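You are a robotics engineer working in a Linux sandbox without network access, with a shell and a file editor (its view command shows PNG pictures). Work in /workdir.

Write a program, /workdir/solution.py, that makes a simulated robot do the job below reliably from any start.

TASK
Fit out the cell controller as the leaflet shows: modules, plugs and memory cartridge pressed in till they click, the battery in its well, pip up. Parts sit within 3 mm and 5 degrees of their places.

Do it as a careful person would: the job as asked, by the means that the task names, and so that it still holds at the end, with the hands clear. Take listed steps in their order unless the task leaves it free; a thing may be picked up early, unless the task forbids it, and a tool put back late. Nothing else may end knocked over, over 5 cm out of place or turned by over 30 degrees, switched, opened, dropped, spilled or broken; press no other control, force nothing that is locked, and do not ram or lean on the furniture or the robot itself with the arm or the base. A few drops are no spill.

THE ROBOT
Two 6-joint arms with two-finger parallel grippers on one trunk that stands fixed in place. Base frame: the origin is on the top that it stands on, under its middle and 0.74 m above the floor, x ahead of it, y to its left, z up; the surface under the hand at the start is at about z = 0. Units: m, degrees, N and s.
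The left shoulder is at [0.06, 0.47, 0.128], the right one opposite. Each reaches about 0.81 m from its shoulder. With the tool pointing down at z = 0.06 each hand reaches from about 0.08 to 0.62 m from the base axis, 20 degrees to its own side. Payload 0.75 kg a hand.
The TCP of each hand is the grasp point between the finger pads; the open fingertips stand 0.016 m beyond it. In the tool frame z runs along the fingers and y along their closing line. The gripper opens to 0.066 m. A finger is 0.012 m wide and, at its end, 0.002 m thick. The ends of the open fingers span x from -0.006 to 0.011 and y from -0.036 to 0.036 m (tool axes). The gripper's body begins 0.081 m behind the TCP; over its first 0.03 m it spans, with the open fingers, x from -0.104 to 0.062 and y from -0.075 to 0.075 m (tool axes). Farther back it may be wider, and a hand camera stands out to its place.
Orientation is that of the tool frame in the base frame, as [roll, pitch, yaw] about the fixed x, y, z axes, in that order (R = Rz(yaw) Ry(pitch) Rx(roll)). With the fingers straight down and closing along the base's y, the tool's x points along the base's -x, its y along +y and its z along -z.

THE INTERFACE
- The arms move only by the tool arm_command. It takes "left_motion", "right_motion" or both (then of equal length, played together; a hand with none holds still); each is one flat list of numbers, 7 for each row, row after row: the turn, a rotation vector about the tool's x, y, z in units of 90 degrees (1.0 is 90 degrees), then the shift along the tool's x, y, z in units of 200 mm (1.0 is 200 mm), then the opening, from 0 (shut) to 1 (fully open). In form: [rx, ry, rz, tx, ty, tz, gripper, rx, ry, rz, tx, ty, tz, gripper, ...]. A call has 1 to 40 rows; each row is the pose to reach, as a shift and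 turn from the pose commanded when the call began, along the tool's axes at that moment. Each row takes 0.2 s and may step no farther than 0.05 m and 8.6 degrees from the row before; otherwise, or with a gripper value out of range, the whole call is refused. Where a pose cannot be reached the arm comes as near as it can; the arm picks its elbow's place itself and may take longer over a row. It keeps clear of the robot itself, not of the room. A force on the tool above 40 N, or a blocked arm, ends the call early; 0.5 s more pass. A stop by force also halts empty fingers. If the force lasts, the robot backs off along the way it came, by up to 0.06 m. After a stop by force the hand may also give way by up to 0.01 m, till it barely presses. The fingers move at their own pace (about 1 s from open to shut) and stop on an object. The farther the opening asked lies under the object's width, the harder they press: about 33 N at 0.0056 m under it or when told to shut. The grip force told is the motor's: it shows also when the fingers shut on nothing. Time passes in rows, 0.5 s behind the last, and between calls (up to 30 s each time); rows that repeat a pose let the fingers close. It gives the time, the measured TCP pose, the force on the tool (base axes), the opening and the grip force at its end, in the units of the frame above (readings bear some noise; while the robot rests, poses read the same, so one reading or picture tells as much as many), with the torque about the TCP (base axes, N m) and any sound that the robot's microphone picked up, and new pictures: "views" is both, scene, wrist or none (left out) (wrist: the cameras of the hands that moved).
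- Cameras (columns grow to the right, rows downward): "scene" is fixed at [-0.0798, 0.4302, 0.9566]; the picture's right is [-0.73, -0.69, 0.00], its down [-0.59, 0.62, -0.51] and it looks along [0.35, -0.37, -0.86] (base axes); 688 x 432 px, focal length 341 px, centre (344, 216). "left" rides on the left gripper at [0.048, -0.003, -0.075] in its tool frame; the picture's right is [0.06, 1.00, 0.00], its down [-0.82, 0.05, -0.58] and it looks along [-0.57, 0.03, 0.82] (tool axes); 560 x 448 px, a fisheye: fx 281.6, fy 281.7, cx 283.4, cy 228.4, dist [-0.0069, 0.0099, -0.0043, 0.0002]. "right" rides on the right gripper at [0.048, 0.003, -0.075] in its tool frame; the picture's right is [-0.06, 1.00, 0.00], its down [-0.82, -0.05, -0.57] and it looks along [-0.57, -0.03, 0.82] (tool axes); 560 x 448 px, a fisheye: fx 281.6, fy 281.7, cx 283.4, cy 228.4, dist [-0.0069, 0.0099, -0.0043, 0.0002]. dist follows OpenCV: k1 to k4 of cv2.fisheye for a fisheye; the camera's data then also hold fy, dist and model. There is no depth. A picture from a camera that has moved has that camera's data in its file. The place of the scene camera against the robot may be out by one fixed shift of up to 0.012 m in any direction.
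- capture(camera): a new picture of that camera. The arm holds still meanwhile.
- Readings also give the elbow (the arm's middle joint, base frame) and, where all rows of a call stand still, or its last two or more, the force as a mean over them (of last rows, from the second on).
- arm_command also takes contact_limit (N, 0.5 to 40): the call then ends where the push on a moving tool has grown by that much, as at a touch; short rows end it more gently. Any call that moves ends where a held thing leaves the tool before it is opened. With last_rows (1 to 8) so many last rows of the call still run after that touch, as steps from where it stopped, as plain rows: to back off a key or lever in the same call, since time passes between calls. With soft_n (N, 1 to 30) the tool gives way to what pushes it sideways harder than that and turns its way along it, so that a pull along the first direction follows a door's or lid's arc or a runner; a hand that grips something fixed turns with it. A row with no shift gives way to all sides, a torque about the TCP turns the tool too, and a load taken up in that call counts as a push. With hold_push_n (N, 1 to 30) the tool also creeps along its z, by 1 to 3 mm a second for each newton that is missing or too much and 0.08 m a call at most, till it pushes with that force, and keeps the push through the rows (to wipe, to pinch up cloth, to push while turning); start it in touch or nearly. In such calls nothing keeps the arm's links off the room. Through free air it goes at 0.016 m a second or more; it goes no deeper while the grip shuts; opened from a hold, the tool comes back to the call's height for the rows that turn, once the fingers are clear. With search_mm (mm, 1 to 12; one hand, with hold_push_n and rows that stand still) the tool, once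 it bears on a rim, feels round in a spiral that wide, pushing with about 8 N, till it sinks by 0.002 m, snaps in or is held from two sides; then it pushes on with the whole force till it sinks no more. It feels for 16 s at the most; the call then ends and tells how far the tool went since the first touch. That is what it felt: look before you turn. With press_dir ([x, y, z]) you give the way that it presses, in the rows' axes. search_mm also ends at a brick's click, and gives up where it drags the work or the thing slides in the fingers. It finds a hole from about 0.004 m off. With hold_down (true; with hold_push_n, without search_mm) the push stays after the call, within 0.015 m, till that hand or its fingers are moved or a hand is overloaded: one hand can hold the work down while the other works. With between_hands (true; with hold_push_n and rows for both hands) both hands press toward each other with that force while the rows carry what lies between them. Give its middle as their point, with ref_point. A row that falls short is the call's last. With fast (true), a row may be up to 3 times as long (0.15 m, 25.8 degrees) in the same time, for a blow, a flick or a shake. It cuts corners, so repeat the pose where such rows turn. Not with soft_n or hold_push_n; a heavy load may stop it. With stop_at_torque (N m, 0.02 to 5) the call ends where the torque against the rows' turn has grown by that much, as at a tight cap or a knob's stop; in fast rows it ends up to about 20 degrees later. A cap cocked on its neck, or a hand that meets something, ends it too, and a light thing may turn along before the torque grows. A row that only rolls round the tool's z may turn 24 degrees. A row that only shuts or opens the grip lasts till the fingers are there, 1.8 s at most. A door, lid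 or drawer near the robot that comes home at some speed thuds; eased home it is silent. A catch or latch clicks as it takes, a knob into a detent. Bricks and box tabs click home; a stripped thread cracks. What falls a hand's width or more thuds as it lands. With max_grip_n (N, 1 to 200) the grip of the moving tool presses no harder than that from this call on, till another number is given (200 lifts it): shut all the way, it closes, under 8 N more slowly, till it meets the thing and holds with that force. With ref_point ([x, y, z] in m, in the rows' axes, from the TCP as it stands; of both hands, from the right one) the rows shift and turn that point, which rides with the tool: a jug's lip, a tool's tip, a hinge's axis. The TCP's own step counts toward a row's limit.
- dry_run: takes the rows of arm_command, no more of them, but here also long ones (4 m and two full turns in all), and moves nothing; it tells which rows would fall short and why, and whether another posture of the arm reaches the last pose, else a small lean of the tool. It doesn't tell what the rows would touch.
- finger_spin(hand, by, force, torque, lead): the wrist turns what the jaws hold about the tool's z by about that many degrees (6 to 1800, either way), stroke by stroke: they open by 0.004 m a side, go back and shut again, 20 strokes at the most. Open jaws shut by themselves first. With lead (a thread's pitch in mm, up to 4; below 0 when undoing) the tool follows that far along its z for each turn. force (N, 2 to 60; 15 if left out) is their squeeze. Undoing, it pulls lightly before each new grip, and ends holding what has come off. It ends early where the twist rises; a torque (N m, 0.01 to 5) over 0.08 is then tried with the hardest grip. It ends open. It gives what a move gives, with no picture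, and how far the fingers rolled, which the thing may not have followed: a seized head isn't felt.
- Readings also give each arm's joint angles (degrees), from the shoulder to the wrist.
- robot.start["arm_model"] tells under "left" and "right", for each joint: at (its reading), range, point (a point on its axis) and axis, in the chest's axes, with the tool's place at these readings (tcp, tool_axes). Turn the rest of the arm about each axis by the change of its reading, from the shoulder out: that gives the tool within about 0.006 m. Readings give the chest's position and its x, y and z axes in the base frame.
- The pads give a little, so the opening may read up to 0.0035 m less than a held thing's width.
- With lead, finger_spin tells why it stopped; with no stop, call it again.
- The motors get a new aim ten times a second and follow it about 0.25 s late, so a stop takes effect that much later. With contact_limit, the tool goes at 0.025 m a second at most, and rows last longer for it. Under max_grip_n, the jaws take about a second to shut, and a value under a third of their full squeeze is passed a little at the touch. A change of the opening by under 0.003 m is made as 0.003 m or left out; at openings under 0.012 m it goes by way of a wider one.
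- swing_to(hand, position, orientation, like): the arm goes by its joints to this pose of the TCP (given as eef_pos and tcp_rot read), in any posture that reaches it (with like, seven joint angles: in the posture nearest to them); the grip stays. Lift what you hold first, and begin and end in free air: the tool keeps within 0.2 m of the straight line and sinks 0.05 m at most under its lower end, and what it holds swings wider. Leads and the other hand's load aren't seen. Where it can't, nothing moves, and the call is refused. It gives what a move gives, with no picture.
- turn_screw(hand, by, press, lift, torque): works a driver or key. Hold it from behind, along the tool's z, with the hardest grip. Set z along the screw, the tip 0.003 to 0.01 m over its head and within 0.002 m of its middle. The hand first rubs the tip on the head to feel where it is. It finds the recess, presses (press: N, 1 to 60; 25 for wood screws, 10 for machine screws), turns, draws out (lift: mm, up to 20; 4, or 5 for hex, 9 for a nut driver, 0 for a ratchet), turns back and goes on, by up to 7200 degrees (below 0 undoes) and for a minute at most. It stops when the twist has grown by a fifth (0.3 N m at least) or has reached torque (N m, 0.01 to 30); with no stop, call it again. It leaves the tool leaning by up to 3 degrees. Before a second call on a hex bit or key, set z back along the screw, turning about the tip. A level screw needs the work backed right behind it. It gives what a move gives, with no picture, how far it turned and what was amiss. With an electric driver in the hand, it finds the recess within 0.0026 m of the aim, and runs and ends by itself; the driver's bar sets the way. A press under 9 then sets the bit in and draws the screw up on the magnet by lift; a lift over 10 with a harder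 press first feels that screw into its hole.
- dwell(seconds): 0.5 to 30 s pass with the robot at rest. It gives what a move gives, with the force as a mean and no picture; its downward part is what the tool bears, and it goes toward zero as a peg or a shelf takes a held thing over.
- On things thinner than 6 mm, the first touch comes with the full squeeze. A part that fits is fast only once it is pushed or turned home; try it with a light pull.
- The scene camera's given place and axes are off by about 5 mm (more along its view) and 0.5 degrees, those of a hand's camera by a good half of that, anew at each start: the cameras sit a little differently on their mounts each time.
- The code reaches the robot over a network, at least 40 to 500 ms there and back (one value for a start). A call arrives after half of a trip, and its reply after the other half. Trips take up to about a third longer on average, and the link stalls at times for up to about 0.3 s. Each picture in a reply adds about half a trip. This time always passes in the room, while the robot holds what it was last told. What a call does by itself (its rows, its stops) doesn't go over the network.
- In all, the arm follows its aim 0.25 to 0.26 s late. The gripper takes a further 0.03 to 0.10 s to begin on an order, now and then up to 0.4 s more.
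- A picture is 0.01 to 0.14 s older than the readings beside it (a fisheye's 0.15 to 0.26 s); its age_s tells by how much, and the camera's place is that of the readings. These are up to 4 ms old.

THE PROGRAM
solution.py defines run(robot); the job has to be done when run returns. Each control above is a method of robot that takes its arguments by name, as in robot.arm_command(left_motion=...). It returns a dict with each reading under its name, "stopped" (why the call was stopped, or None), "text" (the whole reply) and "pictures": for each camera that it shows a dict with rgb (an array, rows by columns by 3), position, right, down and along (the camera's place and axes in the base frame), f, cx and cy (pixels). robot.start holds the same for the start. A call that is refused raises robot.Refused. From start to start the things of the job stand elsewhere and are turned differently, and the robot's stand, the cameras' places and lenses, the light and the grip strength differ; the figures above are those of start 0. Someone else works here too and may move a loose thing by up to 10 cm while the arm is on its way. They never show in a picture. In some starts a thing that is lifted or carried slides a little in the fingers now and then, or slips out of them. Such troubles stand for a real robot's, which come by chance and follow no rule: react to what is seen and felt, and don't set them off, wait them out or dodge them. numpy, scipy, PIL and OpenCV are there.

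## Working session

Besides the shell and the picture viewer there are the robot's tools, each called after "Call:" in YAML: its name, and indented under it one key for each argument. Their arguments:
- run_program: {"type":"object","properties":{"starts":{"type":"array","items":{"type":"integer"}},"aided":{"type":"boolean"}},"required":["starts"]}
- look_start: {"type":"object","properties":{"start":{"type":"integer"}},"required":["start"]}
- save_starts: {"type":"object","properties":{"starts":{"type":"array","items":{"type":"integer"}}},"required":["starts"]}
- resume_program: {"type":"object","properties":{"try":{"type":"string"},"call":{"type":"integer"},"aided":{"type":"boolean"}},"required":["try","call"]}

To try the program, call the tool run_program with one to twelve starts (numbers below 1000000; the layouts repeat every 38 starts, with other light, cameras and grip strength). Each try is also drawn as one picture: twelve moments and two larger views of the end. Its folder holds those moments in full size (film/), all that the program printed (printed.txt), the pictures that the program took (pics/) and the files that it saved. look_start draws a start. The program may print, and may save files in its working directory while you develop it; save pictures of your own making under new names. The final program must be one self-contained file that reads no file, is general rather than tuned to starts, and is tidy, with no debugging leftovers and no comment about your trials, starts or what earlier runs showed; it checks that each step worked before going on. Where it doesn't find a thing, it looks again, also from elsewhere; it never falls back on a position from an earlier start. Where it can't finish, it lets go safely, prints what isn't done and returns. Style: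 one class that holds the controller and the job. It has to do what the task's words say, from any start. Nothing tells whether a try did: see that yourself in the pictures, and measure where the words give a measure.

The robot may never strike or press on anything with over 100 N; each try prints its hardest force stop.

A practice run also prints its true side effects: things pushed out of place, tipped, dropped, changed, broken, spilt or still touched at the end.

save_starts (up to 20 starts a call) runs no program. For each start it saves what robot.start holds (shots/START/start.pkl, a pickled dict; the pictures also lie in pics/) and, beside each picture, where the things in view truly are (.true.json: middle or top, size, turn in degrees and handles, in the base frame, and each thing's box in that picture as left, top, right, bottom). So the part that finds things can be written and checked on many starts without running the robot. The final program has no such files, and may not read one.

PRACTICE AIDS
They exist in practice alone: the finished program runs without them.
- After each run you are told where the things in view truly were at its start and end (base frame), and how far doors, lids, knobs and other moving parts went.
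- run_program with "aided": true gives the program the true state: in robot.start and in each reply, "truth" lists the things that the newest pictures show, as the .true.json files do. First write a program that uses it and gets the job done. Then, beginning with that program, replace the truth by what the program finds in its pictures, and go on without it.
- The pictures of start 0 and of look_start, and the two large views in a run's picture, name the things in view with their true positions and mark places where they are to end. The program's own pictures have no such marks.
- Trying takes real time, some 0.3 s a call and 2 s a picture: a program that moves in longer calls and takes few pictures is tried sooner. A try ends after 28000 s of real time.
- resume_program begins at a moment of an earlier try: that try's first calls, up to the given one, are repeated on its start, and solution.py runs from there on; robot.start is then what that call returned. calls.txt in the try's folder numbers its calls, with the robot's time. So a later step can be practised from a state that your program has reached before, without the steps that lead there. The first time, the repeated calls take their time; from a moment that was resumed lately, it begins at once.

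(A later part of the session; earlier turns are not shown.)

```bash
cd /workdir; cat src/a_head.py src/b_arm.py
```

```text
"""Fits out the cell controller: modules, battery, cartridge and plugs, in the leaflet's order."""
import cv2
import numpy as np
from scipy.spatial.transform import Rotation

MM = 0.001
HANDS = ("left", "right")
X, Y, Z = np.eye(3)

# The arms. Joint angles are in degrees, with the right arm's signs.
SHOULDER = {"left": np.array([0.06, 0.47, 0.128]), "right": np.array([0.06, -0.47, 0.128])}
JOINT_AXES = (2, 1, 1, 0, 1, 0)
LINKS = np.array([(0, 0, 0), (0.05955, 0, 0.3), (0.3, 0, 0), (0, 0, 0), (0, 0, 0), (0.1997, 0, 0)])
FLANGE = np.array([[0, 0, 1.0], [0, 1, 0], [-1, 0, 0]])
DOWN = np.diag([-1.0, 1.0, -1.0])
JOINT_MIN = np.array([-165, -80, 15, -115, 14, -168])
JOINT_MAX = np.array([165, 65, 170, 115, 121, 168])
JOINT_COMFORT = np.array([10, 10, 28, 10, 10, 10])  # degrees from a limit at which a joint is at ease
SOFTNESS = np.array([0.2, 0.153, 0.127, 0.6, 0.3, 0.5])  # degrees per N m
FRICTION = np.array([0.11, 0.12, 0.38, 0.16, 0.2, 0.15])  # degrees of lag, unloaded
BACKLASH = np.array([0.02, 0.04, 0.1, 0.1, 0.09, 0.05])
RUN_UP = np.array([0.15, 0.2, 0.3, 0.3, 0.3, 0.25])  # degrees that take up both
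# Spread of what is calibrated for each arm: joint offsets, camera mount, seat of the arm.
ARM_SPREAD = np.array([1.2, 0.7, 0.7, 3, 2, 4] + [2, 2.5, 4, 0.25, 0.25, 0.2] + [1, 1.5, 1, 0.3, 0.3, 0.01])
TWIST_UNIT = np.array([MM] * 3 + [np.pi / 180] * 3)

# The hand, in mm along the tool's axes. A finger's sections: z, x from, x to, y from, y to (beyond its pad).
FINGER = np.array([(16.5, -3, 6.5, 0, 2.5), (0, -8.5, 9, 0.5, 10), (-20, -15, 15, 2, 19), (-35, -21, 22, 3, 26),
                   (-52, -28, 29, 4, 33), (-80, -35, 28, 5, 33)], float)
# The rest: outline in x and z, half its width in y, and how densely it is sampled.
HAND_BODY = (([(-36, -80), (26, -80), (26, -112), (-36, -112)], 75, 14),
             ([(-36, -105), (-55, -100), (-86, -82), (-113, -122), (-80, -142), (-36, -128)], 23, 12),
             ([(26, -84), (40, -78), (52, -73), (62, -88), (46, -96), (26, -91)], 9, 10),
             ([(-40, -112), (32, -112), (32, -235), (-40, -235)], 38, 26))

# The parts: size in mm when upright, with the longer side along y; colour; height of the coloured cap.
PARTS = {"power module": ((44, 52, 58), "light", 18), "processor module": ((44, 52, 58), "dark", 18),
         "input module": ((26, 52, 58), "blue", 18), "output module": ((26, 52, 58), "red", 18),
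         "analogue module": ((26, 52, 58), "green", 18), "safety module": ((26, 52, 58), "yellow", 18),
         "backup battery": ((14, 14, 25), "purple", 25), "orange supply plug": ((14, 30, 20), "orange", 20),
         "memory cartridge": ((12, 22, 26), "white", 26), "blue terminal plug": ((14, 32, 20), "blue", 20),
         "red terminal plug": ((14, 32, 20), "red", 20), "green terminal plug": ((14, 32, 20), "green", 20),
         "yellow terminal plug": ((14, 32, 20), "yellow", 20)}
HALF = {name: np.array(part[0]) * MM / 2 for name, part in PARTS.items()}
CORNERS = np.array([(x, y, z) for x in (-1, 1) for y in (-1, 1) for z in (-1, 1)], float)
SURFACE = np.array([np.roll((a, b, side), axis) for a in (-0.8, -0.27, 0.27, 0.8) for b in (-0.8, -0.27, 0.27, 0.8)
                    for side in (-1, 1) for axis in range(3)])
MAP_ORIGIN = (200, 800)  # where the base frame's origin lies on a map of the table

# How a part may rest: the turn from upright.
RESTS = {"upright": np.eye(3), "side": np.array([[0, 0, -1.0], [0, 1, 0], [1, 0, 0]]),
         "edge": np.array([[1.0, 0, 0], [0, 0, -1], [0, 1, 0]]), "head": np.diag([1.0, -1, -1])}

# Colours are told apart by linear scores of a pixel's tint: red less green, blue less green, and green, against the table.
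COLOURS = {"table": (0, 0, 0, 0), "grey": (94, 50, -18, -7.7), "blue": (19, 126, 7, -10.5), "red": (117, 52, -25, -19.7),
           "green": (-26, -33, -4, -8.3), "yellow": (44, -23, -15, -11.6), "orange": (104, 15, -28, -20.3),
           "purple": (79, 112, -12, -13.2)}

# The rack, in mm: x along the slots, y from the labels to the back, z up from the table.
SLOTS = {"power": -86.5, "processor": -37.5, "input": 2.5, "output": 33.5, "analogue": 64.5, "safety": 95.5}
SLOT_WIDTHS = (44, 44, 26, 26, 26, 26)
LABELS = ("light", "dark", "blue", "red", "green", "yellow")
RACK_TOP, RACK_FLOOR, MODULE_TOP = 22.3, 12.2, 70.2
# Where each part belongs: its slot, the place of its middle from that slot's, and its turn.
SEATS = {"power module": ("power", 0, 0, 41.2, 0), "processor module": ("processor", 0, 0, 41.2, 0),
         "input module": ("input", 0, 0, 41.2, 0), "output module": ("output", 0, 0, 41.2, 0),
         "analogue module": ("analogue", 0, 0, 41.2, 0), "safety module": ("safety", 0, 0, 41.2, 0),
         "backup battery": ("processor", 10.8, -6.7, 75, 0), "orange supply plug": ("power", 0, -8, 72.2, 90),
         "memory cartridge": ("processor", -9.5, -6.7, 75.2, 0), "blue terminal plug": ("input", 0, -6.1, 72.2, 0),
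         "red terminal plug": ("output", 0, -6.1, 72.2, 0), "green terminal plug": ("analogue", 0, -6.1, 72.2, 0),
         "yellow terminal plug": ("safety", 0, -6.1, 72.2, 0)}
# How far below its top the fingertips take an upright part, in mm.
GRIP_DEPTH = {"module": 26, "battery": 13, "plug": 8.5, "cartridge": 13}
# Where fingertips can press near the middle of a top with sockets, in mm; on other modules it is the socket's floor.
PRESSING_SPOTS = {"power module": (0, 7, 0), "processor module": (3, 9, 0)}
# A part is turned a quarter by taking it with the hand at one of these tilts and setting it down at the other.
TURNING_TILTS = (35, -55)
# The step in red, green and blue on passing into an area of that colour.
STEPS = {"blue": (-1, 0, 1), "red": (1, -0.5, -0.5), "green": (-0.6, 1, -0.4), "yellow": (0.6, 0.4, -1),
         "light": (1, 1, 1), "dark": (-1, -1, -1), "metal": (1, -0.5, -0.5), "white": (-1, 0, 1), "any": (0, 0, 0)}


def pose(position=(0, 0, 0), axes=np.eye(3)):
    T = np.eye(4)
    T[:3, :3], T[:3, 3] = axes, position
    return T


def inv(T):
    return pose(-T[:3, :3].T @ T[:3, 3], T[:3, :3].T)


def apply(T, points):
    return points @ T[:3, :3].T + T[:3, 3]


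def unit(v):
    return v / (np.linalg.norm(v, axis=-1, keepdims=True) + 1e-12)


def turn(axis, degrees):
    return cv2.Rodrigues(np.radians(degrees) * np.asarray(axis, float))[0]


def from_twist(twist):
    return pose(twist[:3], cv2.Rodrigues(np.asarray(twist[3:], float))[0])


def to_twist(T):
    return np.r_[T[:3, 3], Rotation.from_matrix(T[:3, :3]).as_rotvec()]


def adjoint(T):
    A = np.zeros((6, 6))
    A[:3, :3] = A[3:, 3:] = T[:3, :3]
    A[:3, 3:] = np.cross(T[:3, 3], T[:3, :3].T).T
    return A


def spread(sigmas, T=np.eye(4)):
    """Covariance of a twist, from its sigmas in mm and degrees along the axes of T."""
    A = adjoint(T) * (TWIST_UNIT * sigmas)
    return A @ A.T


def heading(v):
    return np.degrees(np.arctan2(v[1], v[0]))


def chain(q):
    """Joint points, joint axes and tool pose, from the shoulder."""
    point, R, points, axes = np.zeros(3), np.eye(3), [], []
    for axis, angle, link in zip(JOINT_AXES, q - (0, 0, 90, 0, 0, 0), LINKS):
        points.append(point)
        axes.append(R[:, axis])
        R = R @ turn((X, Y, Z)[axis], angle)
        point = point + R @ link
    return np.array(points), np.array(axes), pose(point, R @ FLANGE)


def solve_joints(T):
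    """Joint angles for a tool pose given from the shoulder; the arm stretches where that is too far."""
    wrist = T[:3, 3] - LINKS[5, 0] * T[:3, 2]
    out, far = np.hypot(*wrist[:2]), np.linalg.norm(wrist)
    upper, fore = np.linalg.norm(LINKS[1]), LINKS[2, 0]
    lean = np.arctan2(out, wrist[2]) - np.arccos(min(1, (upper ** 2 + far ** 2 - fore ** 2) / (2 * upper * far)))
    shoulder = np.degrees(lean - np.arctan2(LINKS[1, 0], LINKS[1, 2]))
    forearm = np.degrees(np.arctan2(out - upper * np.sin(lean), wrist[2] - upper * np.cos(lean)))
    M = (turn(Z, heading(wrist)) @ turn(Y, forearm - 90)).T @ T[:3, :3] @ FLANGE.T
    wrist_angles = np.arctan2(M[1, 0], -M[2, 0]), np.arccos(np.clip(M[0, 0], -1, 1)), np.arctan2(M[0, 1], M[0, 2])
    return np.r_[heading(wrist), shoulder, forearm - shoulder, np.degrees(wrist_angles)]


def outline(x0, x1, y0, y1, z, colour="any", step=4):
    """Edge samples round a rectangle given in mm: point, direction, way inward and colour step."""
    corners = np.array([(x0, y0, z), (x1, y0, z), (x1, y1, z), (x0, y1, z)], float)
    return np.vstack([edge(a, b, np.cross(Z, b - a), colour, step) for a, b in zip(corners, np.roll(corners, -1, 0))])


def edge(a, b, inward, colour="any", step=4):
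    length = np.linalg.norm(b - a)
    count = max(1, int((length - 2) / step))
    points = (a + b) / 2 + np.outer((np.arange(count) - (count - 1) / 2) * step, (b - a) / length)
    return np.c_[points * MM, np.tile(np.r_[unit(b - a), unit(inward), unit(np.array(STEPS[colour], float))], (count, 1))]


def circle(x, y, z, radius, colour="any", count=8):
    """Edge samples round a circle given in mm."""
    outward = np.array([turn(Z, 360 * i / count)[:, 0] for i in range(count)])
    step = np.tile(unit(np.array(STEPS[colour], float)), (count, 1))
    return np.c_[((x, y, z) + radius * outward) * MM, np.cross(Z, outward), -outward, step]


def box(x0, x1, y0, y1, z0, z1):
    return np.array([(x0, y0, z0), (x1, y1, z1)]) * MM


def moved_edges(T, edges):
    return np.c_[apply(T, edges[:, :3]), edges[:, 3:6] @ T[:3, :3].T, edges[:, 6:9] @ T[:3, :3].T, edges[:, 9:]]


def swing(start, end):
    """The shortest turn from one direction to another."""
    axis = np.cross(start, end)
    return turn(unit(axis), np.degrees(np.arctan2(np.linalg.norm(axis), start @ end)))


def levelled(axes):
    """The nearest axes of which one is upright."""
    up = axes[:, np.argmax(abs(axes[2]))]
    return swing(up * np.sign(up[2]), Z) @ axes


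def resampled(points, step):
    """Points along a polyline, no farther apart than step."""
    points = np.asarray(points, float)
    runs = [np.linspace(a, b, int(np.ceil(np.linalg.norm(b - a) / step)), endpoint=False) for a, b in zip(points, points[1:])]
    return np.vstack(runs + [points[-1:]])


HALF_TURN = pose(axes=turn(Z, 180))
LEAFLET_FACE = pose((0, -0.0965, 0), turn(X, 63))


class Trouble(Exception):
    """A step has not worked."""


class Fitter:
    def __init__(self, robot):
        self.robot = robot
        self.reply = robot.start
        self.random = np.random.default_rng(0)
        self.errors = {h: np.zeros(18) for h in HANDS}
        self.covariance = np.diag(np.r_[ARM_SPREAD, ARM_SPREAD, 100, 100, 20] ** 2)
        self.mount = {h: inv(self.told_pose(h)) @ self.told_camera(robot.start["pictures"][h]) for h in HANDS}
        self.reading = {h: self.told_joints(h) for h in HANDS}
        self.command = {h: self.reading[h].copy() for h in HANDS}
        self.way = {h: np.zeros(6) for h in HANDS}
        self.lash = {h: np.zeros(6) for h in HANDS}
        self.opening = {h: 1.0 for h in HANDS}
        self.table_colour = {h: np.float32([120, 166, 170]) for h in HANDS}
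        self.finger_points, self.body_points = self.hand_model()
        self.adrift = set(HANDS)  # arms whose command is not known
        self.working = "right"  # the arm that is not parked
        self.sightings = []
        self.rack = self.leaflet = None
        self.where = {}  # poses of the parts that stand or lie somewhere
        self.last_seen = {}  # places of the parts that have gone missing
        self.inspected, self.fitted = set(), []
        self.tumbled = set()  # parts that may rest on any face
        self.fallen = set()  # parts that may rest anyhow and on anything, till they have been looked for
        self.tried = []  # the grips that were tried on the part in work: hand and tool pose
        self.load = None  # the part in the working hand
        self.grip = self.first_grip = None  # its pose in the tool's frame: now, and as it was taken
        self.refuge = None  # where it can be put back
        self.grip_score = 0  # how well the picture showed the first grip
        self.snapped = False

    # ---------------------------------------------------------------- where the arms are

    def told_pose(self, hand):
        axes = Rotation.from_euler("xyz", self.reply[hand + "_tcp_rot"], degrees=True).as_matrix()
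        return pose(self.reply[hand + "_eef_pos"], axes)

    def told_joints(self, hand):
        return solve_joints(pose(-SHOULDER[hand]) @ self.told_pose(hand))

    @staticmethod
    def told_camera(picture):
        u, _, vt = np.linalg.svd(np.array([picture["right"], picture["down"], picture["along"]]).T)
        return pose(picture["position"], u @ vt)

    def seat(self, hand):
        return pose(SHOULDER[hand]) @ from_twist(self.errors[hand][12:] * TWIST_UNIT)

    def lens(self, hand):
        """The camera in the tool's frame."""
        return self.mount[hand] @ from_twist(self.errors[hand][6:12] * TWIST_UNIT)

    def joints(self, hand):
        """The true joint angles."""
        return self.reading[hand] + self.lash[hand] + self.errors[hand][:6]

    def tool(self, hand, q=None):
        return self.seat(hand) @ chain(self.joints(hand) if q is None else q)[2]

    def joints_for(self, hand, T):
        return solve_joints(inv(self.seat(hand)) @ T)

    def slack(self, hand, q):
        """How far the joints are from their limits: nought at a limit, one or more at ease."""
        read = q - self.errors[hand][:6]
        return (np.minimum(read - JOINT_MIN, JOINT_MAX - read) / JOINT_COMFORT).min()

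    # ---------------------------------------------------------------- moving

    def take(self, reply):
        self.reply = reply
        self.snapped |= any("snap" in line or "click" in line for line in reply["text"].splitlines() if line.startswith("heard"))
        for hand in HANDS:
            now = self.told_joints(hand)
            self.lash[hand] = np.clip(self.lash[hand] - (now - self.reading[hand]), -BACKLASH, BACKLASH)
            self.reading[hand] = now
        return reply

    def order_for(self, hand, q, way, force=np.zeros(3)):
        """The joint command that brings the soft joints to q, moving that way and pressing with that force."""
        points, axes, T = chain(q)
        loads = ((7.8, (points[1] + points[2]) / 2, 2), (7.4, (points[2] + points[4]) / 2, 3),
                 (8.8, T[:3, 3] - 0.11 * T[:3, 2], 6))
        torque = (np.cross(T[:3, 3] - points, -force) * axes).sum(1)
        for weight, centre, carriers in loads:
            torque[:carriers] += (np.cross(centre - points, -weight * Z) * axes).sum(1)[:carriers]
        lag = FRICTION + BACKLASH + np.array([0, 0.09, 0, 0, 0, 0]) * abs(torque)
        return q - self.errors[hand][:6] - SOFTNESS * torque + lag * way

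    def rows(self, hand, orders):
        """Joint commands as the rows of a call."""
        back, rows, turned = inv(chain(self.command[hand])[2]), [], np.zeros(3)
        for order in orders:
            twist = to_twist(back @ chain(order)[2])
            turned = min(twist[3:], twist[3:] - 2 * np.pi * unit(twist[3:]), key=lambda v: np.linalg.norm(v - turned))
            rows += [*turned / (np.pi / 2), *twist[:3] / 0.2, self.opening[hand]]
        return {hand + "_motion": [float(v) for v in rows]}

    def send(self, hand, wanted, views="none", **options):
        """Plays joint commands, in as many rows and calls as they need; tells whether all were played."""
        orders = [self.command[hand]]
        for order in wanted:
            step = to_twist(inv(chain(orders[-1])[2]) @ chain(order)[2])
            count = 1 + int(max(np.linalg.norm(step[:3]) / 0.047, np.linalg.norm(step[3:]) / 0.144))
            orders += list(np.linspace(orders[-1], order, count + 1)[1:])
        for first in range(1, len(orders), 40):
            part = orders[first:first + 40]
            self.take(self.robot.arm_command(views=views if first + 40 >= len(orders) else "none", **self.rows(hand, part), **options))
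            self.command[hand] = part[-1]
            if self.reply["stopped"] or "out of reach" in self.reply["text"]:
                self.command[hand] = self.order_for(hand, self.joints(hand), 0)
                self.adrift.add(hand)
                return False
        return True

    def accepted(self, hand, path):
        """Whether the robot would go along that path to its end."""
        orders = [self.order_for(hand, path[int(i)], 0) for i in np.linspace(0, len(path) - 1, 40)]
        return "fall short" not in self.robot.dry_run(**self.rows(hand, orders))["text"]

    def follow(self, hand, path, speed=1.0, **options):
        """Moves along a dense list of joint angles that begins where the arm is, easing to a halt."""
        poses = [chain(q)[2] for q in path]
        steps = np.array([to_twist(inv(a) @ b) for a, b in zip(poses, poses[1:])])
        cost = np.maximum(np.linalg.norm(steps[:, :3], axis=1) / 0.034, np.linalg.norm(steps[:, 3:], axis=1) / 0.115)
        length = np.r_[0, np.cumsum(cost / speed + 1e-9)]
        marks = np.linspace(0, 1, int(np.ceil(length[-1] + 0.5)) + 1)[1:]
        marks = np.r_[marks[:-1], 1 - 0.5 * marks[0], 1 - 0.15 * marks[0], 1, 1] * length[-1]
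        orders, anchor = [], path[0]
        for q in np.array([np.interp(marks, length, column) for column in np.transpose(path)]).T:
            moved = abs(q - anchor) > 0.06
            self.way[hand] = np.where(moved, np.sign(q - anchor), self.way[hand])
            anchor = np.where(moved, q, anchor)
            orders.append(self.order_for(hand, q, self.way[hand]))
        if self.send(hand, orders, **options) and np.linalg.norm((chain(self.joints(hand))[2] - poses[-1])[:3, 3]) > 0.015:
            self.adrift.add(hand)
        return hand not in self.adrift

    def line(self, hand, start, end, count=12):
        twist = to_twist(inv(start) @ end)
        return [self.joints_for(hand, start @ from_twist(twist * s)) for s in np.linspace(0, 1, count + 1)]

    def slide(self, hand, T, speed=0.5, **options):
        self.resume_control(hand)
        return self.follow(hand, self.line(hand, self.tool(hand), T), speed, **options)

    def settle(self, hand, q, way, **options):
        """Comes to q with each joint moving the given way, so that friction and backlash act alike each time."""
        orders = [self.order_for(hand, q - way * RUN_UP, -way)] * 2
        orders += [self.order_for(hand, q - share * way * RUN_UP, way) for share in (1, 0.6, 0.3, 0.1, 0, 0)]
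        self.way[hand] = way
        self.require(self.send(hand, orders, **options))

    def catch_up(self, hand, T):
        """Makes up for the little that the soft joints have fallen short of a pose; tells whether the hand is there."""
        if 0.0015 < np.linalg.norm((self.tool(hand) - T)[:3, 3]) < 0.007:
            self.send(hand, [self.command[hand] + self.joints_for(hand, T) - self.joints(hand)] * 2)
        return np.linalg.norm((self.tool(hand) - T)[:3, 3]) < 0.0045

    def set_fingers(self, hand, width, **options):
        self.resume_control(hand)
        self.opening[hand] = float(min(width / 0.066, 1))
        self.send(hand, [self.command[hand]] * 2, **options)

    def relax(self, hand):
        """Takes the push off the hand where it stands; a hard push may have ended its command without a word."""
        self.adrift.add(hand)
        self.resume_control(hand)
        self.send(hand, [self.order_for(hand, self.joints(hand), 0, -2 * Z)] * 2)

    def resume_control(self, hand):
        """After a stop, gives the arm an absolute aim where it stands, so that its command is known again."""
        if hand not in self.adrift:
            return
        self.command[hand] = self.order_for(hand, self.joints(hand), 0)
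        T = pose(SHOULDER[hand]) @ chain(self.command[hand])[2]
        angles = Rotation.from_matrix(T[:3, :3]).as_euler("xyz", degrees=True)
        self.take(self.robot.swing_to(hand=hand, position=T[:3, 3].tolist(), orientation=angles.tolist()))
        self.way[hand] = np.zeros(6)
        self.adrift.discard(hand)

    # ---------------------------------------------------------------- keeping clear

    @staticmethod
    def hand_model():
        sections = resampled(FINGER, 9)
        finger = [(x, y, z) for z, x0, x1, y0, y1 in sections for y in (y0, y1) for x in np.linspace(x0, x1, 2 + int((x1 - x0) / 14))]
        body = [(x, y, z) for profile, half, step in HAND_BODY for x, z in resampled(profile + profile[:1], step)
                for y in np.linspace(-half, half, 2 + int(2 * half / step))]
        return np.array(finger) * MM, np.array(body) * MM

    def fingers(self, width):
        one = self.finger_points + width / 2 * Y
        return one, one * (1, -1, 1)

    def obstacles(self, hand, ignore=()):
        """What the hand has to keep clear of, as prisms: inverse poses, half sizes and corner radii."""
        prisms = [(pose(), (0, 0, 0.055), 0.052), (pose(), (0, 0, 0.125), 0.042), (pose(), (0, 0, 1), 0.026)]
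        for side in HANDS:
            foot = pose(SHOULDER[side] * (1, 1, 0))
            prisms += [(foot, (0, 0, 0.022), 0.103), (foot, (0, 0, 0.17), 0.066)]
        prisms.append((self.parking(HANDS[hand == "left"]) @ pose((-0.025, 0, -0.11)), (0.09, 0.078, 0.13), 0))
        if self.rack is not None:
            prisms += [(self.rack @ pose((0, -0.004, 0)), (0.116, 0.038, RACK_TOP * MM), 0),
                       (self.rack @ pose((0, -0.0025, 0)), (0.14, 0.053, 0.005), 0),
                       (pose(self.rack[:3, 3] + 0.88 * Y), (2, 0.2, 1), 0), (pose(self.rack[:3, 3] + 0.75 * X), (0.2, 2, 1), 0)]
        if self.leaflet is not None:
            prisms += [(self.leaflet @ LEAFLET_FACE @ pose((0, 0.15, -0.02)), (0.22, 0.16, 0.028), 0),
                       (self.leaflet @ pose((0, 0.01, 0)), (0.22, 0.1, 0.02), 0),
                       (self.leaflet @ pose((0, 0.05, 0.08)), (0.22, 0.06, 0.08), 0)]
        prisms += [(T, HALF[name], 0) for name, T in self.where.items() if name not in ignore]
        if set(self.missing()) - set(ignore):
            prisms.append((pose(), (1, 1, 0.06), 0))
        for name in self.fallen - set(ignore):
            top = (MODULE_TOP if self.fitted else RACK_TOP) * MM + 2 * HALF[name].max()
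            prisms.append((self.rack, (0.115, 0.035, top), 0.02))
        return np.array([inv(p[0]) for p in prisms]), np.array([p[1] for p in prisms]), np.array([p[2] for p in prisms])

    def clearance(self, hand, q, obstacles, width=0.066, load=None):
        """How much nearer the arm could come to things, and to the table; load: points of a held part in the tool's frame."""
        points, axes, T = chain(q)
        own, upper = apply(T, np.vstack([*self.fingers(0.066), self.body_points])), unit(points[2])
        to_arm = np.linalg.norm(own - np.outer(np.clip(own @ upper, 0, 0.26), upper), axis=1).min() - 0.04
        to_base = np.hypot(np.maximum(np.hypot(own[:, 0], own[:, 1]) - 0.103, 0), np.maximum(own[:, 2] + 0.05, 0)).min() - MM
        local = np.vstack([*self.fingers(width), self.body_points] + ([] if load is None else [load]))
        margin = np.clip(0.0015 + 0.05 * (0.016 - local[:, 2]), 0.0015, 0.006)
        local = apply(T, local)
        elbow = points[2] - LINKS[1, 0] * np.cross(axes[1], upper)
        cloud = apply(self.seat(hand), np.vstack([local, np.linspace(points[4], points[2], 10), elbow]))
        margin = np.r_[margin, [0.04] * 10, 0.035]
        places, halves, radii = obstacles
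        middle = apply(self.seat(hand) @ T, -0.1 * Z)
        near = np.linalg.norm(np.maximum(abs(places[:, :3, :3] @ middle + places[:, :3, 3]) - halves, 0), axis=1) - radii
        near = (near < 0.21) | (halves[:, 2] > 0.1)
        beyond = np.maximum(abs(places[near, :3, :3] @ cloud.T + places[near, :3, 3:]) - halves[near, :, None], 0)
        across = np.maximum(np.hypot(beyond[:, 0], beyond[:, 1]) - radii[near, None], 0)
        return min((np.hypot(across, beyond[:, 2]) - margin).min(), to_arm, to_base), (cloud[:, 2] - margin).min()

    @staticmethod
    def bulk(name, grip):
        return apply(grip, np.array([(x, y, z) for x in (-1, 0, 1) for y in (-1, -0.5, 0, 0.5, 1) for z in (-1, 0, 1)]) * HALF[name])

    @staticmethod
    def distance(points, obstacles):
        """How far each point is from the nearest obstacle."""
        nearest = np.inf
        for place, half, radius in zip(*obstacles):
            x, y, z = np.moveaxis(np.maximum(abs(apply(place, points)) - half, 0), -1, 0)
            nearest = np.minimum(nearest, np.hypot(np.maximum(np.hypot(x, y) - radius, 0), z))
        return nearest

    def on_table(self, points, margin=0.0):
        x, y, _ = np.moveaxis(points - self.rack[:3, 3], -1, 0)
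        return (points[..., 0] > margin - 0.1) & (x < 0.52 - margin) & (abs(y) < 0.62 - margin)

    def route(self, hand, start, goal, obstacles, width=0.066, load=None):
        """A clear way between two sets of joint angles: direct, or else over the top."""
        ends = [min(self.clearance(hand, q, obstacles, width, load)) for q in (start, goal)]
        poses = self.tool(hand, start), self.tool(hand, goal)
        low, high = JOINT_MIN + self.errors[hand][:6], JOINT_MAX + self.errors[hand][:6]
        scale = np.array([1, 1, 1, 0.6, 0.6, 0.3])
        for room in (0.02, 0.004):
            for rise, pull in ((0, 0), (0.03, 0), (0.07, 0), (0.07, 0.3), (0.14, 0.3), (0.2, 0.6), (0.3, 0.9), (0.3, 0.2)):
                top = min(max(T[2, 3] for T in poses) + rise, 0.36)
                vias = [self.joints_for(hand, pose((pull * (0.26 - T[0, 3]), 0, max(top - T[2, 3], 0))) @ T) for T in poses]
                stops = [start, *np.clip(vias, low, high), goal] if rise else [start, goal]
                path = resampled(stops * scale, 2.0) / scale
                count = np.arange(len(path))
                wanted = np.minimum(room, np.minimum(ends[0] + room / 10 * count, ends[1] + room / 10 * count[::-1]) - 0.002)
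                if all(min(self.clearance(hand, path[i], obstacles, width, load)) > wanted[i] for i in self.random.permutation(count)):
                    return path
        return None

    def travel(self, hand, T, **options):
        self.resume_control(hand)
        path = self.route(hand, self.joints(hand), self.joints_for(hand, T), self.obstacles(hand),
                          max(0.066 * self.opening[hand], self.reply[hand + "_grip_width"]),
                          self.load and self.bulk(self.load, self.grip))
        if path is None:
            raise Trouble("there is no clear way")
        self.require(self.follow(hand, path, **options))

    @staticmethod
    def parking(hand):
        return pose((0.25, SHOULDER[hand][1], 0.25), DOWN)

    def park(self):
        if np.linalg.norm(to_twist(inv(self.tool(self.working)) @ self.parking(self.working)) / TWIST_UNIT) > 12:
            self.travel(self.working, self.parking(self.working))

    def take_turn(self, hand):
        """Parks the other arm."""
        if hand != self.working:
            self.park()
            self.working = hand
        self.resume_control(hand)

    def widen(self, hand, width):
        """Sets the opening for the next journey; rises first where the fingers have no room for it."""
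        if width > self.reply[hand + "_grip_width"] + 0.003 and self.tool(hand)[2, 3] < 0.14:
            if min(self.clearance(hand, self.joints(hand), self.obstacles(hand), width)) < 0.002:
                self.require(self.slide(hand, pose(0.05 * Z) @ self.tool(hand)))
        self.opening[hand] = float(min(width / 0.066, 1))

    def rise(self, hand):
        """Lifts the hand till it is clear of all that may be there."""
        for _ in range(6):
            if min(self.clearance(hand, self.joints(hand), self.obstacles(hand))) < 0.004 and self.tool(hand)[2, 3] < 0.19:
                self.slide(hand, pose(0.03 * Z) @ self.tool(hand), 1.0)

    def require(self, done):
        if not done:
            raise Trouble(self.reply["stopped"] or "the arm has fallen short")
```

```bash
cd /workdir; cat src/c_eye.py src/d_parts.py
```

```text
    # ---------------------------------------------------------------- pictures

    def picture(self, hand):
        """The hand's newest picture, with the arm's state."""
        shots = self.reply.get("pictures") or {}
        view = dict(shots.pop(hand) if hand in shots else self.robot.capture(camera=hand)["pictures"][hand])
        view.update(hand=hand, reading=self.reading[hand] + self.lash[hand], width=self.reply[hand + "_grip_width"])
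        view["smooth"] = cv2.GaussianBlur(view["rgb"].astype(np.float32), (0, 0), 0.7)
        view["open"] = self.unhidden(view)
        return view

    def unhidden(self, view, fingers=True):
        """The pixels that show the room, and not the lens's rim or the fingers."""
        mask = np.zeros(view["rgb"].shape[:2], np.uint8)
        cv2.circle(mask, (int(view["cx"]), int(view["cy"])), int(1.06 * view["f"]), 1, -1)
        mask[:4] = mask[-20:] = mask[:, :4] = mask[:, -4:] = 0
        back = inv(self.lens(view["hand"]))
        rim = 3 + int(view["f"] / 0.09 * np.sqrt(self.covariance[7, 7] + self.covariance[25, 25]) * MM / 2)
        for finger in self.fingers(view["width"]) * fingers:
            for z in np.unique(finger[:, 2]):
                pixels = self.project(view, apply(back, finger[abs(finger[:, 2] - z) < 0.009]))
                hull = cv2.convexHull(np.int32(pixels))
                cv2.fillConvexPoly(mask, hull, 0)
                cv2.polylines(mask, [hull], True, 0, 2 * rim)
        return mask > 0

    def camera(self, view):
        hand = view["hand"]
        return self.tool(hand, view["reading"] + self.errors[hand][:6]) @ self.lens(hand)

    @staticmethod
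    def project(view, points):
        """Pixels of points given in the camera's frame."""
        radius = np.hypot(points[..., 0], points[..., 1]) + 1e-12
        angle = np.arctan2(radius, points[..., 2])
        bent = angle * np.polyval(np.r_[view["dist"][::-1], 1], angle ** 2) / radius
        return points[..., :2] * bent[..., None] * (view["f"], view["fy"]) + (view["cx"], view["cy"])

    @staticmethod
    def look_up(image, pixels):
        """Values of an image at pixels; nought outside."""
        column, row = np.moveaxis(np.rint(pixels).astype(int), -1, 0)
        inside = (column >= 0) & (row >= 0) & (column < image.shape[1]) & (row < image.shape[0])
        values = image[row * inside, column * inside]
        values[~inside] = 0
        return values

    def flatten(self, view, image, T, xs, ys):
        """The image as it would lie on the plane z = 0 of T, which is given from the camera."""
        x, y = np.meshgrid(xs, ys)
        pixels = self.project(view, apply(T, np.stack([x, y, 0 * x], -1))).astype(np.float32)
        return cv2.remap(image, pixels[..., 0], pixels[..., 1], cv2.INTER_LINEAR)

    @staticmethod
    def shaded(points, eye, boxes):
        """Which points the boxes hide from the eye."""
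        ray = unit(eye - points) + 1e-9
        near = (boxes[None, :, 0] + 0.1 * MM - points[:, None]) / ray[:, None]
        far = (boxes[None, :, 1] - 0.1 * MM - points[:, None]) / ray[:, None]
        enter, leave = np.minimum(near, far).max(-1), np.maximum(near, far).min(-1)
        return ((leave > enter) & (leave > 0)).any(1)

    def edge_candidates(self, view, pixels, normals, steps, reach):
        """The strongest edges across each sample: their offsets in pixels and their quality."""
        offsets = np.arange(-reach - 1.5, reach + 1.51, 0.5)
        profile = 0
        for side in (-1.5, 0, 1.5):
            at = pixels[:, None] + offsets[:, None] * normals[:, None] + side * normals[:, None, ::-1] * (1, -1)
            profile = profile + cv2.remap(view["smooth"], *np.float32(np.moveaxis(at, -1, 0)), cv2.INTER_CUBIC) / 3
        slope = (profile[:, 2:] - profile[:, :-2]) / (profile.mean(1, keepdims=True) + 12)
        slope = np.where(steps.any(1)[:, None], (slope * steps[:, None]).sum(-1), np.linalg.norm(slope, axis=-1))
        before, peak, after = slope[:, :-2], slope[:, 1:-1], slope[:, 2:]
        offsets = offsets[2:-2] + 0.25 * (before - after) / np.minimum(before - 2 * peak + after, -1e-9)
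        strength = np.where((peak >= before) & (peak > after) & (peak > 0), peak, 0)
        best = np.argsort(-strength, 1)[:, :4]
        strength = np.take_along_axis(strength, best, 1)
        quality = strength ** 2 / (strength ** 2 + 0.03 ** 2) * (0.5 + 0.5 * strength / (strength[:, :1] + 1e-9))
        return np.take_along_axis(offsets, best, 1), quality

    def fit(self, view, start, edges, solids, covariance, guesses=60):
        """Fits a model's edges to the picture, from the pose start (given from the camera) with that covariance.

        solids: (pose from the model, boxes) of what may hide edges.
        Returns the pose, the picture's information on it, and the share of the edges that were met."""
        prior, root, moved = np.linalg.inv(covariance), np.linalg.cholesky(covariance), np.zeros(6)
        for coarse in (True, False, False):
            T = start @ from_twist(moved)
            eye = inv(T)[:3, 3]
            shown = edges(eye) if callable(edges) else edges
            shown = shown[self.look_up(view["open"], self.project(view, apply(T, shown[:, :3])))]
            for place, boxes in solids:
                shown = shown[~self.shaded(apply(inv(place), shown[:, :3]), apply(inv(place), eye), boxes)]
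            if len(shown) < 12:
                return start, np.zeros((6, 6)), 0.0
            points = shown[:, :3]
            pixels = self.project(view, apply(T, points))
            rates = np.stack([self.project(view, apply(T, points + 1e-5 * d)) - pixels for d in (X, Y, Z)], -1) / 1e-5
            normals = unit(np.einsum("nij,nj->ni", rates, shown[:, 3:6]))[:, ::-1] * (-1, 1)
            rates = np.einsum("ni,nij->nj", normals, rates)
            side = np.where((rates * shown[:, 6:9]).sum(1) < 0, -1, 1)[:, None]
            J = np.c_[rates, np.cross(points, rates)] * side
            reach = np.clip(np.ceil(2.5 * np.linalg.norm(J @ root, axis=1).mean()), 3, 14) if coarse else 3
            offsets, quality = self.edge_candidates(view, pixels, normals * side, shown[:, 9:], reach)
            tries = self.random.normal(size=(guesses if coarse else 1, 6)) @ root.T
            tries[0] = 0
            products = (J[:, :, None] * J[:, None]).reshape(-1, 36)
            for width in (3, 3, 2, 2, 2, 1.4, 1.4, 1, 1) if coarse else (1, 1, 0.7, 0.7):
                miss = offsets - (tries @ J.T)[..., None]
                match = quality * np.exp(-0.5 * (miss / width) ** 2)
                weight = 0.25 / width ** 2 / (match.sum(-1) + 0.15)
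                information = ((match.sum(-1) * weight) @ products).reshape(-1, 6, 6)
                pull = ((match * miss).sum(-1) * weight) @ J - (tries + moved) @ prior
                tries = tries + 1.3 * np.linalg.solve(information + prior, pull[..., None])[..., 0]
            best = np.argmax(match.max(-1).sum(1) - ((tries + moved) @ prior * (tries + moved)).sum(1))
            moved = moved + tries[best]
        return start @ from_twist(moved), information[best], match[best].max(-1).mean()

    # ---------------------------------------------------------------- the rack, and calibration on it

    def rack_model(self):
        edges = [outline(-139.5, 139.5, -55.2, 50.2, 3, "metal", 8), outline(-115.8, 115.8, -41.5, 33.4, RACK_TOP, step=8)]
        boxes = [box(-115.8, 115.8, -41.5, -26.7, 0, 20.2), box(-115.8, 115.8, 26.7, 33.4, 0, 20.2),
                 box(-115.8, 115.8, -41.5, -28.5, 0, RACK_TOP), box(-115.8, 115.8, 28.5, 33.4, 0, RACK_TOP)]
        wall = -115.8
        for x, width, label in zip(SLOTS.values(), SLOT_WIDTHS, LABELS):
            left, right = x - width / 2 - 0.7, x + width / 2 + 0.7
            edges += [outline(left + 1.7, right - 1.7, -38.5, -30.5, RACK_TOP, label),
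                      outline(left, right, -26.7, 26.7, 20.2, step=8), outline(left, right, -26.7, 26.7, RACK_FLOOR, step=8),
                      outline(x - 6.9, x + 6.9, 7.4, 15.1, 19.3)]
            boxes += [box(wall, left, -27, 27, 0, 20.2), box(wall + 1.2, left - 1.2, -27, 27, 0, RACK_TOP)]
            wall = right
        boxes += [box(wall, 115.8, -27, 27, 0, 20.2), box(wall + 1.2, 115.8, -27, 27, 0, RACK_TOP)]
        return np.vstack(edges), np.array(boxes)

    def label_rows(self, view, guess, reach, count):
        """Places near the guess where blue, red, green and yellow lie in a row, as poses of the rack from the camera."""
        middle = pose(np.array([49, -34.5, RACK_TOP]) * MM)
        plane = guess @ middle
        xs, ys = np.arange(-reach - 0.07, reach + 0.07, 0.002), np.arange(-reach - 0.02, reach + 0.02, 0.002)
        flat = self.flatten(view, view["smooth"], plane, xs, ys) + 4
        r, g, b = np.moveaxis(flat / flat.sum(-1, keepdims=True), -1, 0)
        maps = [cv2.blur(np.clip(m, 0, 0.15), (9, 3)) for m in (b - g, r - g, g - np.maximum(r, b), np.minimum(r, g) - b)]
        shapes = [(yaw, size) for yaw in range(-20, 21, 2) for size in (0.9, 0.95, 1, 1.05, 1.1)]
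        scores = np.ones((len(shapes),) + r.shape, np.float32)
        for score, (yaw, size) in zip(scores, shapes):
            for i, m in enumerate(maps):
                shift = turn(Z, yaw)[:2, 0] * size * 15.5 * (1.5 - i)
                score *= cv2.warpAffine(m, np.c_[np.eye(2), shift], m.shape[::-1]) + 0.003
        best = scores.max(0)
        for _ in range(count):
            _, top, _, (column, row) = cv2.minMaxLoc(best)
            if top < 0.04 ** 4:
                return
            yaw, size = shapes[scores[:, row, column].argmax()]
            cv2.circle(best, (column, row), 15, 0, -1)
            place = apply(plane, np.array([xs[column], ys[row], 0])) / size
            yield pose(place, plane[:3, :3] @ turn(Z, yaw)) @ inv(middle)

    def search_rack(self, view, guess, reach, count=1):
        """Finds the rack by its labels, then by all its edges."""
        edges, boxes = self.rack_model()
        labels = edges[(abs(edges[:, 1] + 0.0345) < 0.0045) & (edges[:, 2] > 0.021) & edges[:, 9:].any(1)]
        middle = pose(np.array([49, -34.5, RACK_TOP]) * MM)
        found = []
        for T in self.label_rows(view, guess, reach, count):
            loose = spread([4, 4, 8, 3, 3, 3], middle)
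            for part in (labels[labels[:, 0] > -0.012], labels, edges, edges):
                T, information, score = self.fit(view, T, part, [(pose(), boxes)], loose)
                loose = np.linalg.inv(information / 6 + np.linalg.inv(spread([4, 4, 8, 3, 3, 3], middle)))
            found.append((T, information, score))
        return max(found, key=lambda f: f[2], default=(None, None, 0))

    def camera_rates(self, hand, q):
        """The camera's pose, and its twist for a change of each calibrated figure and of the rack's place."""
        points, axes, T = chain(q)
        local = T @ self.lens(hand)
        back, camera = adjoint(inv(local)), self.seat(hand) @ local
        J = np.zeros((6, 39))
        first = 18 * HANDS.index(hand)
        J[:, first:first + 18] = np.hstack([back @ np.c_[np.cross(points, axes), axes].T * TWIST_UNIT[3],
                                            np.diag(TWIST_UNIT), back * TWIST_UNIT])
        J[:, 36:] = -(adjoint(inv(camera) @ self.rack) * TWIST_UNIT)[:, [0, 1, 5]]
        return camera, J

    def calibrate(self, view, T, information):
        """Adds a sighting of the rack and fits both arms' errors and the rack's place to all sightings."""
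        A = adjoint(T)
        noise = A @ np.linalg.inv(information + np.eye(6)) @ A.T + spread([0.5, 0.5, 0.5, 0.15, 0.15, 0.15])
        self.sightings.append((view["hand"], view["reading"], T, np.linalg.inv(noise)))
        prior = 1 / np.r_[ARM_SPREAD, ARM_SPREAD, 1e3, 1e3, 1e3] ** 2
        for step in range(3):
            H, pull = np.diag(prior), -prior * np.r_[self.errors["left"], self.errors["right"], 0, 0, 0]
            for hand, reading, seen, weight in self.sightings:
                camera, J = self.camera_rates(hand, reading + self.errors[hand][:6])
                miss = to_twist(inv(camera) @ self.rack @ inv(seen))
                weight = weight / (1 + miss @ weight @ miss / 12) if step else weight
                H, pull = H + J.T @ weight @ J, pull + J.T @ weight @ miss
            change = np.linalg.solve(H, pull)
            self.errors = {"left": self.errors["left"] + change[:18], "right": self.errors["right"] + change[18:36]}
            self.rack = self.rack @ pose(np.r_[change[36:38] * MM, 0], turn(Z, change[38]))
        self.covariance = np.linalg.inv(H)

    # ---------------------------------------------------------------- finding the parts

    def colours(self, view):
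        """For each colour, how likely each pixel has it."""
        if "colours" not in view:
            pixels = view["smooth"][::3, ::3][view["open"][::3, ::3]]
            r, g, b = np.log(pixels + 6).T
            table = (abs(r - g + 0.33) < 0.16) & (abs(b - g - 0.03) < 0.11) & (g > 4.5)
            if table.sum() > 1700:
                self.table_colour[view["hand"]] = np.median(pixels[table], 0)
            r, g, b = np.moveaxis(np.log((view["smooth"] + 80) / (self.table_colour[view["hand"]] + 80)), -1, 0)
            view["tint"] = np.stack([r - g, b - g, g], -1)
            weights = np.float32(list(COLOURS.values()))
            scores = np.tensordot(weights[:, :3], view["tint"], (1, 2)) + weights[:, 3, None, None]
            odds = np.exp(scores - scores.max(0))
            maps = view["colours"] = dict(zip(COLOURS, odds * view["open"] / odds.sum(0)))
            maps["dim"] = maps["grey"] + maps["table"] * np.clip(-1.2 - 3.5 * g, 0, 0.8)  # grey, in light from the table
            for tone, darker in (("rack", 0.15 - g), ("dark", -0.4 - g), ("plate", g + 0.6)):
                maps[tone] = maps["grey"] * np.clip(darker / 0.15, 0, 1)
        return view["colours"]

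    @staticmethod
    def layers(name):
        """A part as a stack of convex layers, each with its colour (None: any)."""
        (x, y, z), (_, colour, cap) = HALF[name], PARTS[name]
        colour, split = colour if colour in COLOURS else "grey", z - cap * MM
        if "battery" in name:
            ring = np.array([turn(Z, a)[:, 0] for a in range(0, 360, 30)])
            stack = [(None, 0.8 * x * ring, -z, -z), (colour, x * ring, -z, z), (None, 0.8 * x * ring, z, z)]
        else:
            ring = CORNERS[::2] * (x, y, 0)
            stack = [("grey" if colour == "grey" else "dim", ring, -z, split), (colour, ring, split, z)][int(split < -z + MM):]
        return [(tone, np.vstack([ring + low * Z, ring + high * Z])) for tone, ring, low, high in stack]

    @staticmethod
    def resting(name, place, rest, yaw):
        return pose((*place[:2], abs(RESTS[rest][2]) @ HALF[name]), turn(Z, yaw) @ RESTS[rest])

    def on_level(self, view, pixels, height):
        """The points at that height which the pixels show."""
        bent = (pixels - (view["cx"], view["cy"])) / (view["f"], view["fy"])
        angle = np.linalg.norm(bent, axis=-1, keepdims=True) + 1e-9
        camera = self.camera(view)
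        rays = np.concatenate([np.sin(angle) * bent / angle, np.cos(angle)], -1) @ camera[:3, :3].T
        return camera[:3, 3] + rays * (height - camera[2, 3]) / np.minimum(rays[..., 2:], -0.05)

    def match(self, view, name, poses, reach):
        """Slides the part's coloured shape in each pose over the picture; gives the scores and the shifted poses."""
        camera, maps, layers = self.camera(view), self.colours(view), self.layers(name)
        back = inv(camera)
        size = np.linalg.norm(HALF[name])
        scale = min(1.0, 15 * np.linalg.norm(poses[0][:3, 3] - camera[:3, 3]) / (size * view["f"]))
        half, slack = 21, int(np.ceil(reach / size * 15)) + 1
        centre = self.project(view, apply(back, poses[0][:3, 3]))
        crop = np.c_[scale * np.eye(2), half + slack - scale * centre]
        tones = {tone for tone, _ in layers if tone}
        patch = {key: cv2.warpAffine(np.float32(image), crop, (2 * (half + slack) + 1,) * 2)
                 for key, image in [(tone, maps[tone]) for tone in tones | {"table"}] + [("open", view["open"])]}
        patch["other"] = (patch["table"] + np.maximum(patch["table"], patch["open"] - sum(patch[tone] for tone in tones))) / 2
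        results = []
        for T in poses:
            middle = self.project(view, apply(back, T[:3, 3]))
            drawn = np.zeros((2 * half + 1,) * 2, np.uint8)
            height = apply(inv(T), camera[:3, 3])[2]
            for index in np.argsort([-abs(height - corners[:, 2].mean()) for _, corners in layers]):
                pixels = (self.project(view, apply(back @ T, layers[index][1])) - middle) * scale + half
                cv2.fillConvexPoly(drawn, cv2.convexHull(np.int32((pixels + 0.07 * (half - pixels) / 2) * 16)), int(index) + 1, shift=4)
            areas = [(tone, np.isin(drawn, [i + 1 for i, layer in enumerate(layers) if layer[0] == tone])) for tone in tones]
            areas = [(tone, area) for tone, area in areas if area.sum() > 0.12 * np.count_nonzero(drawn)]
            areas.append(("other", (cv2.dilate(drawn, np.ones((7, 7))) > 0) & (drawn == 0)))
            score = 1
            for tone, area in areas:
                kernel = np.float32(area / (area.sum() + 1e-6))
                met, shown = (cv2.matchTemplate(patch[key], kernel, cv2.TM_CCORR) for key in (tone, "open"))
                score = score * (met + 0.02) / (0.75 * shown + 0.27)
            _, top, _, spot = cv2.minMaxLoc(score)
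            place = self.on_level(view, centre + (np.array(spot) - slack) / scale, T[2, 3])
            results.append((top, pose(place, T[:3, :3])))
        return results

    @staticmethod
    def top_edges(name):
        """The edges within a part's top: a plug's holes and screws, a module's sockets."""
        top, edges = HALF[name][2] / MM, []
        if "plug" in name:
            for y in (-9.1, 0, 9.1) if "supply" in name else (np.arange(6) - 2.5) * 5.1:
                edges += [circle(x, y, top, 1.65, "dark", 6) for x in (-4.05, 4.05)] + [circle(0, y, top, 1.2, "light", 4)]
        if "battery" in name:
            edges.append(circle(0, 0, top - 0.8, 5.6, count=14))
        for other, (slot, x, y, _, yaw) in SEATS.items():
            if "module" not in other and name == slot + " module":
                dx, dy, _ = abs(turn(Z, yaw)) @ HALF[other] / MM + 1.4
                edges.append(circle(x, y, top, dx, count=18) if "battery" in other else outline(x - dx, x + dx, y - dy, y + dy, top, step=3))
        return edges

    def part_edges(self, name, eye):
        """The edges of a part that an eye at that place (in the part's frame) sees."""
        (x, y, z), (_, colour, cap) = HALF[name] / MM, PARTS[name]
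        top = z - ("battery" in name)  # the pip stands above the rim
        if "battery" in name:
            ring = [x * turn(Z, heading(eye) + a)[:, 0] for a in range(0, 360, 20)]
        else:
            ring = [np.array(corner) for corner in ((x, y, 0), (-x, y, 0), (-x, -y, 0), (x, -y, 0))]
        sides = [(a, b, unit(np.cross(b - a, Z))) for a, b in zip(ring, ring[1:] + ring[:1])]
        facing = [normal @ (eye / MM - a) > 0 for a, _, normal in sides]
        step, edges = 4 if z > 20 else 2, []
        for (a, b, normal), front, before in zip(sides, facing, facing[-1:] + facing):
            if front != before or (front and len(ring) == 4):
                edges.append(edge(a - z * Z, a + top * Z, normal, step=step))
            for end in (-z, top):
                if front or (eye[2] / MM - end) * end > 0:
                    edges.append(edge(a + end * Z, b + end * Z, normal, step=step))
            if front and cap < 2 * z:
                edges.append(edge(a + (z - cap) * Z, b + (z - cap) * Z, Z, colour, step))
        if unit(eye / MM - z * Z)[2] > 0.35 and np.linalg.norm(eye) < 0.17:
            edges += self.top_edges(name)
        return np.vstack(edges)

    def fit_lying(self, view, name, T, sigma):
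        """Refines the pose of a part that rests on the table; gives the pose and the share of its edges that were met."""
        camera = self.camera(view)
        level = pose(axes=T[:3, :3].T)
        others = [(inv(T) @ place, np.array([(-HALF[other], HALF[other])])) for other, place in self.where.items()
                  if other != name and np.linalg.norm(place[:3, 3] - T[:3, 3]) < 0.12]
        spin = 0.01 if "battery" in name and abs(T[2, 2]) > 0.5 else 2.5 * sigma
        seen, _, score = self.fit(view, inv(camera) @ T, lambda eye: self.part_edges(name, eye), others,
                                  spread([sigma, sigma, 0.7, 0.3, 0.3, spin], level), 30)
        axes = levelled((camera @ seen)[:3, :3])
        return pose(self.on_level(view, self.project(view, seen[:3, 3]), T[2, 3]), axes), score

    def tints(self, view, T, points):
        """The tint at points of a part, and whether most of them show."""
        self.colours(view)
        pixels = self.project(view, apply(inv(self.camera(view)) @ T, points * MM))
        tint = cv2.remap(view["tint"], *np.float32(np.moveaxis(pixels, -1, 0)), cv2.INTER_LINEAR)
        return tint, self.look_up(view["open"], pixels).mean() > 0.8

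    def brightness(self, view, name, T):
        """How much brighter than the table the part's lighter half is."""
        return np.percentile(self.tints(view, T, 0.5 * CORNERS[None] * HALF[name] / MM)[0][..., 2], 75)

    def marks(self, view, name, T):
        """How well the part's marks bear out that its top is where T has it: over 1 is sure, under -1 surely not."""
        half, colour, cap = HALF[name] / MM, *PARTS[name][1:]
        eye = apply(inv(T), self.camera(view)[:3, 3]) / MM
        facing = (abs(eye) - half) / np.linalg.norm(eye)
        if "plug" in name:
            x, y = np.meshgrid(np.arange(-2, 2.1), np.arange(-12, 12.1, 0.5))
            tint, shown = self.tints(view, T, np.stack([x, y, 0 * x + np.sign(eye[2]) * half[2]], -1))
            screws = (tint - cv2.GaussianBlur(tint, (1, 0), sigmaX=0, sigmaY=4)).mean(1).std(0).sum()
            return np.sign(eye[2]) * np.log(screws / 0.03 + 0.01) * 2 * np.clip(4 * facing[2], 0, 1) * shown
        if "battery" in name:
            tint, shown = self.tints(view, T, circle(0, 0, np.sign(eye[2]) * 12, 3, count=12)[None, :, :3] / MM)
            return np.sign(eye[2]) * np.clip((0.17 - np.median(tint[..., 1])) / 0.04, -2, 2) * np.clip(4 * facing[2], 0, 1) * shown
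        axis = int(facing[1] > facing[0] and "module" in name)
        across, offset = np.meshgrid(np.linspace(-0.7, 0.7, 12) * half[1 - axis], [-4, -3, -2, 2, 3, 4])
        points = np.sign(eye[axis]) * half[axis] * np.eye(3)[axis] + across[..., None] * np.eye(3)[1 - axis]
        tint, shown = self.tints(view, T, points + (offset + (half[2] - cap if "module" in name else -6))[..., None] * Z)
        step = tint[3:].mean(0) - tint[:3].mean(0)
        step = np.c_[step[:, 0] + step[:, 2], step[:, 2], step[:, 1] + step[:, 2]]
        step = step @ unit(np.array(STEPS[colour], float))
        usual = 0.09 if colour == "light" else 0.04
        return (np.median(step) if "module" in name else step.mean()) / usual * shown * (facing[axis] > 0.15)

    def lettering(self, view, T):
        """How much more print a module's top bears at the back, where it belongs, than at the front."""
        x, y = np.meshgrid(np.arange(-9, 9.1, 0.5), np.arange(14.5, 20.6, 0.5))
        amounts = []
        for side in (1, -1):
            tint, shown = self.tints(view, T, np.stack([x, side * y, 0 * x + 29], -1))
            green = tint[..., 2] - tint[..., 2].mean(0)
            amounts.append((green - green.mean(1, keepdims=True)).std() + 0.01 if shown else np.nan)
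        return np.nan_to_num(np.log(amounts[0] / amounts[1]))

    def recognise(self, view, name, place, reach, rests):
        """The part's best pose near that place in the picture, with the merit of its shape and the verdict of its marks."""
        capped = "module" in name and PARTS[name][1] in COLOURS
        found = []
        for rest in rests:
            on_end = rest in ("upright", "head")
            yaws = [0] if "battery" in name and on_end else range(0, 360 if capped and not on_end else 180, 15)
            score, T = max(self.match(view, name, [self.resting(name, place, rest, yaw) for yaw in yaws], reach), key=lambda f: f[0])
            if score < 0.4 or (PARTS[name][1] == "white" and self.brightness(view, name, T) < -0.08):
                continue
            turns = (0,) if len(yaws) != 12 else (0, 180) if PARTS[name][1] in COLOURS else (0, 90, 180, 270)
            for angle in turns:
                fitted, edges = self.fit_lying(view, name, pose(T[:3, 3], turn(Z, angle) @ T[:3, :3]), 2.5)
                found.append((fitted, score + edges, self.marks(view, name, fitted)))
        return max(found, key=lambda f: 8 * f[1] + min(f[2], 3) + 0.02 * f[2], default=(None, 0, 0))
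```

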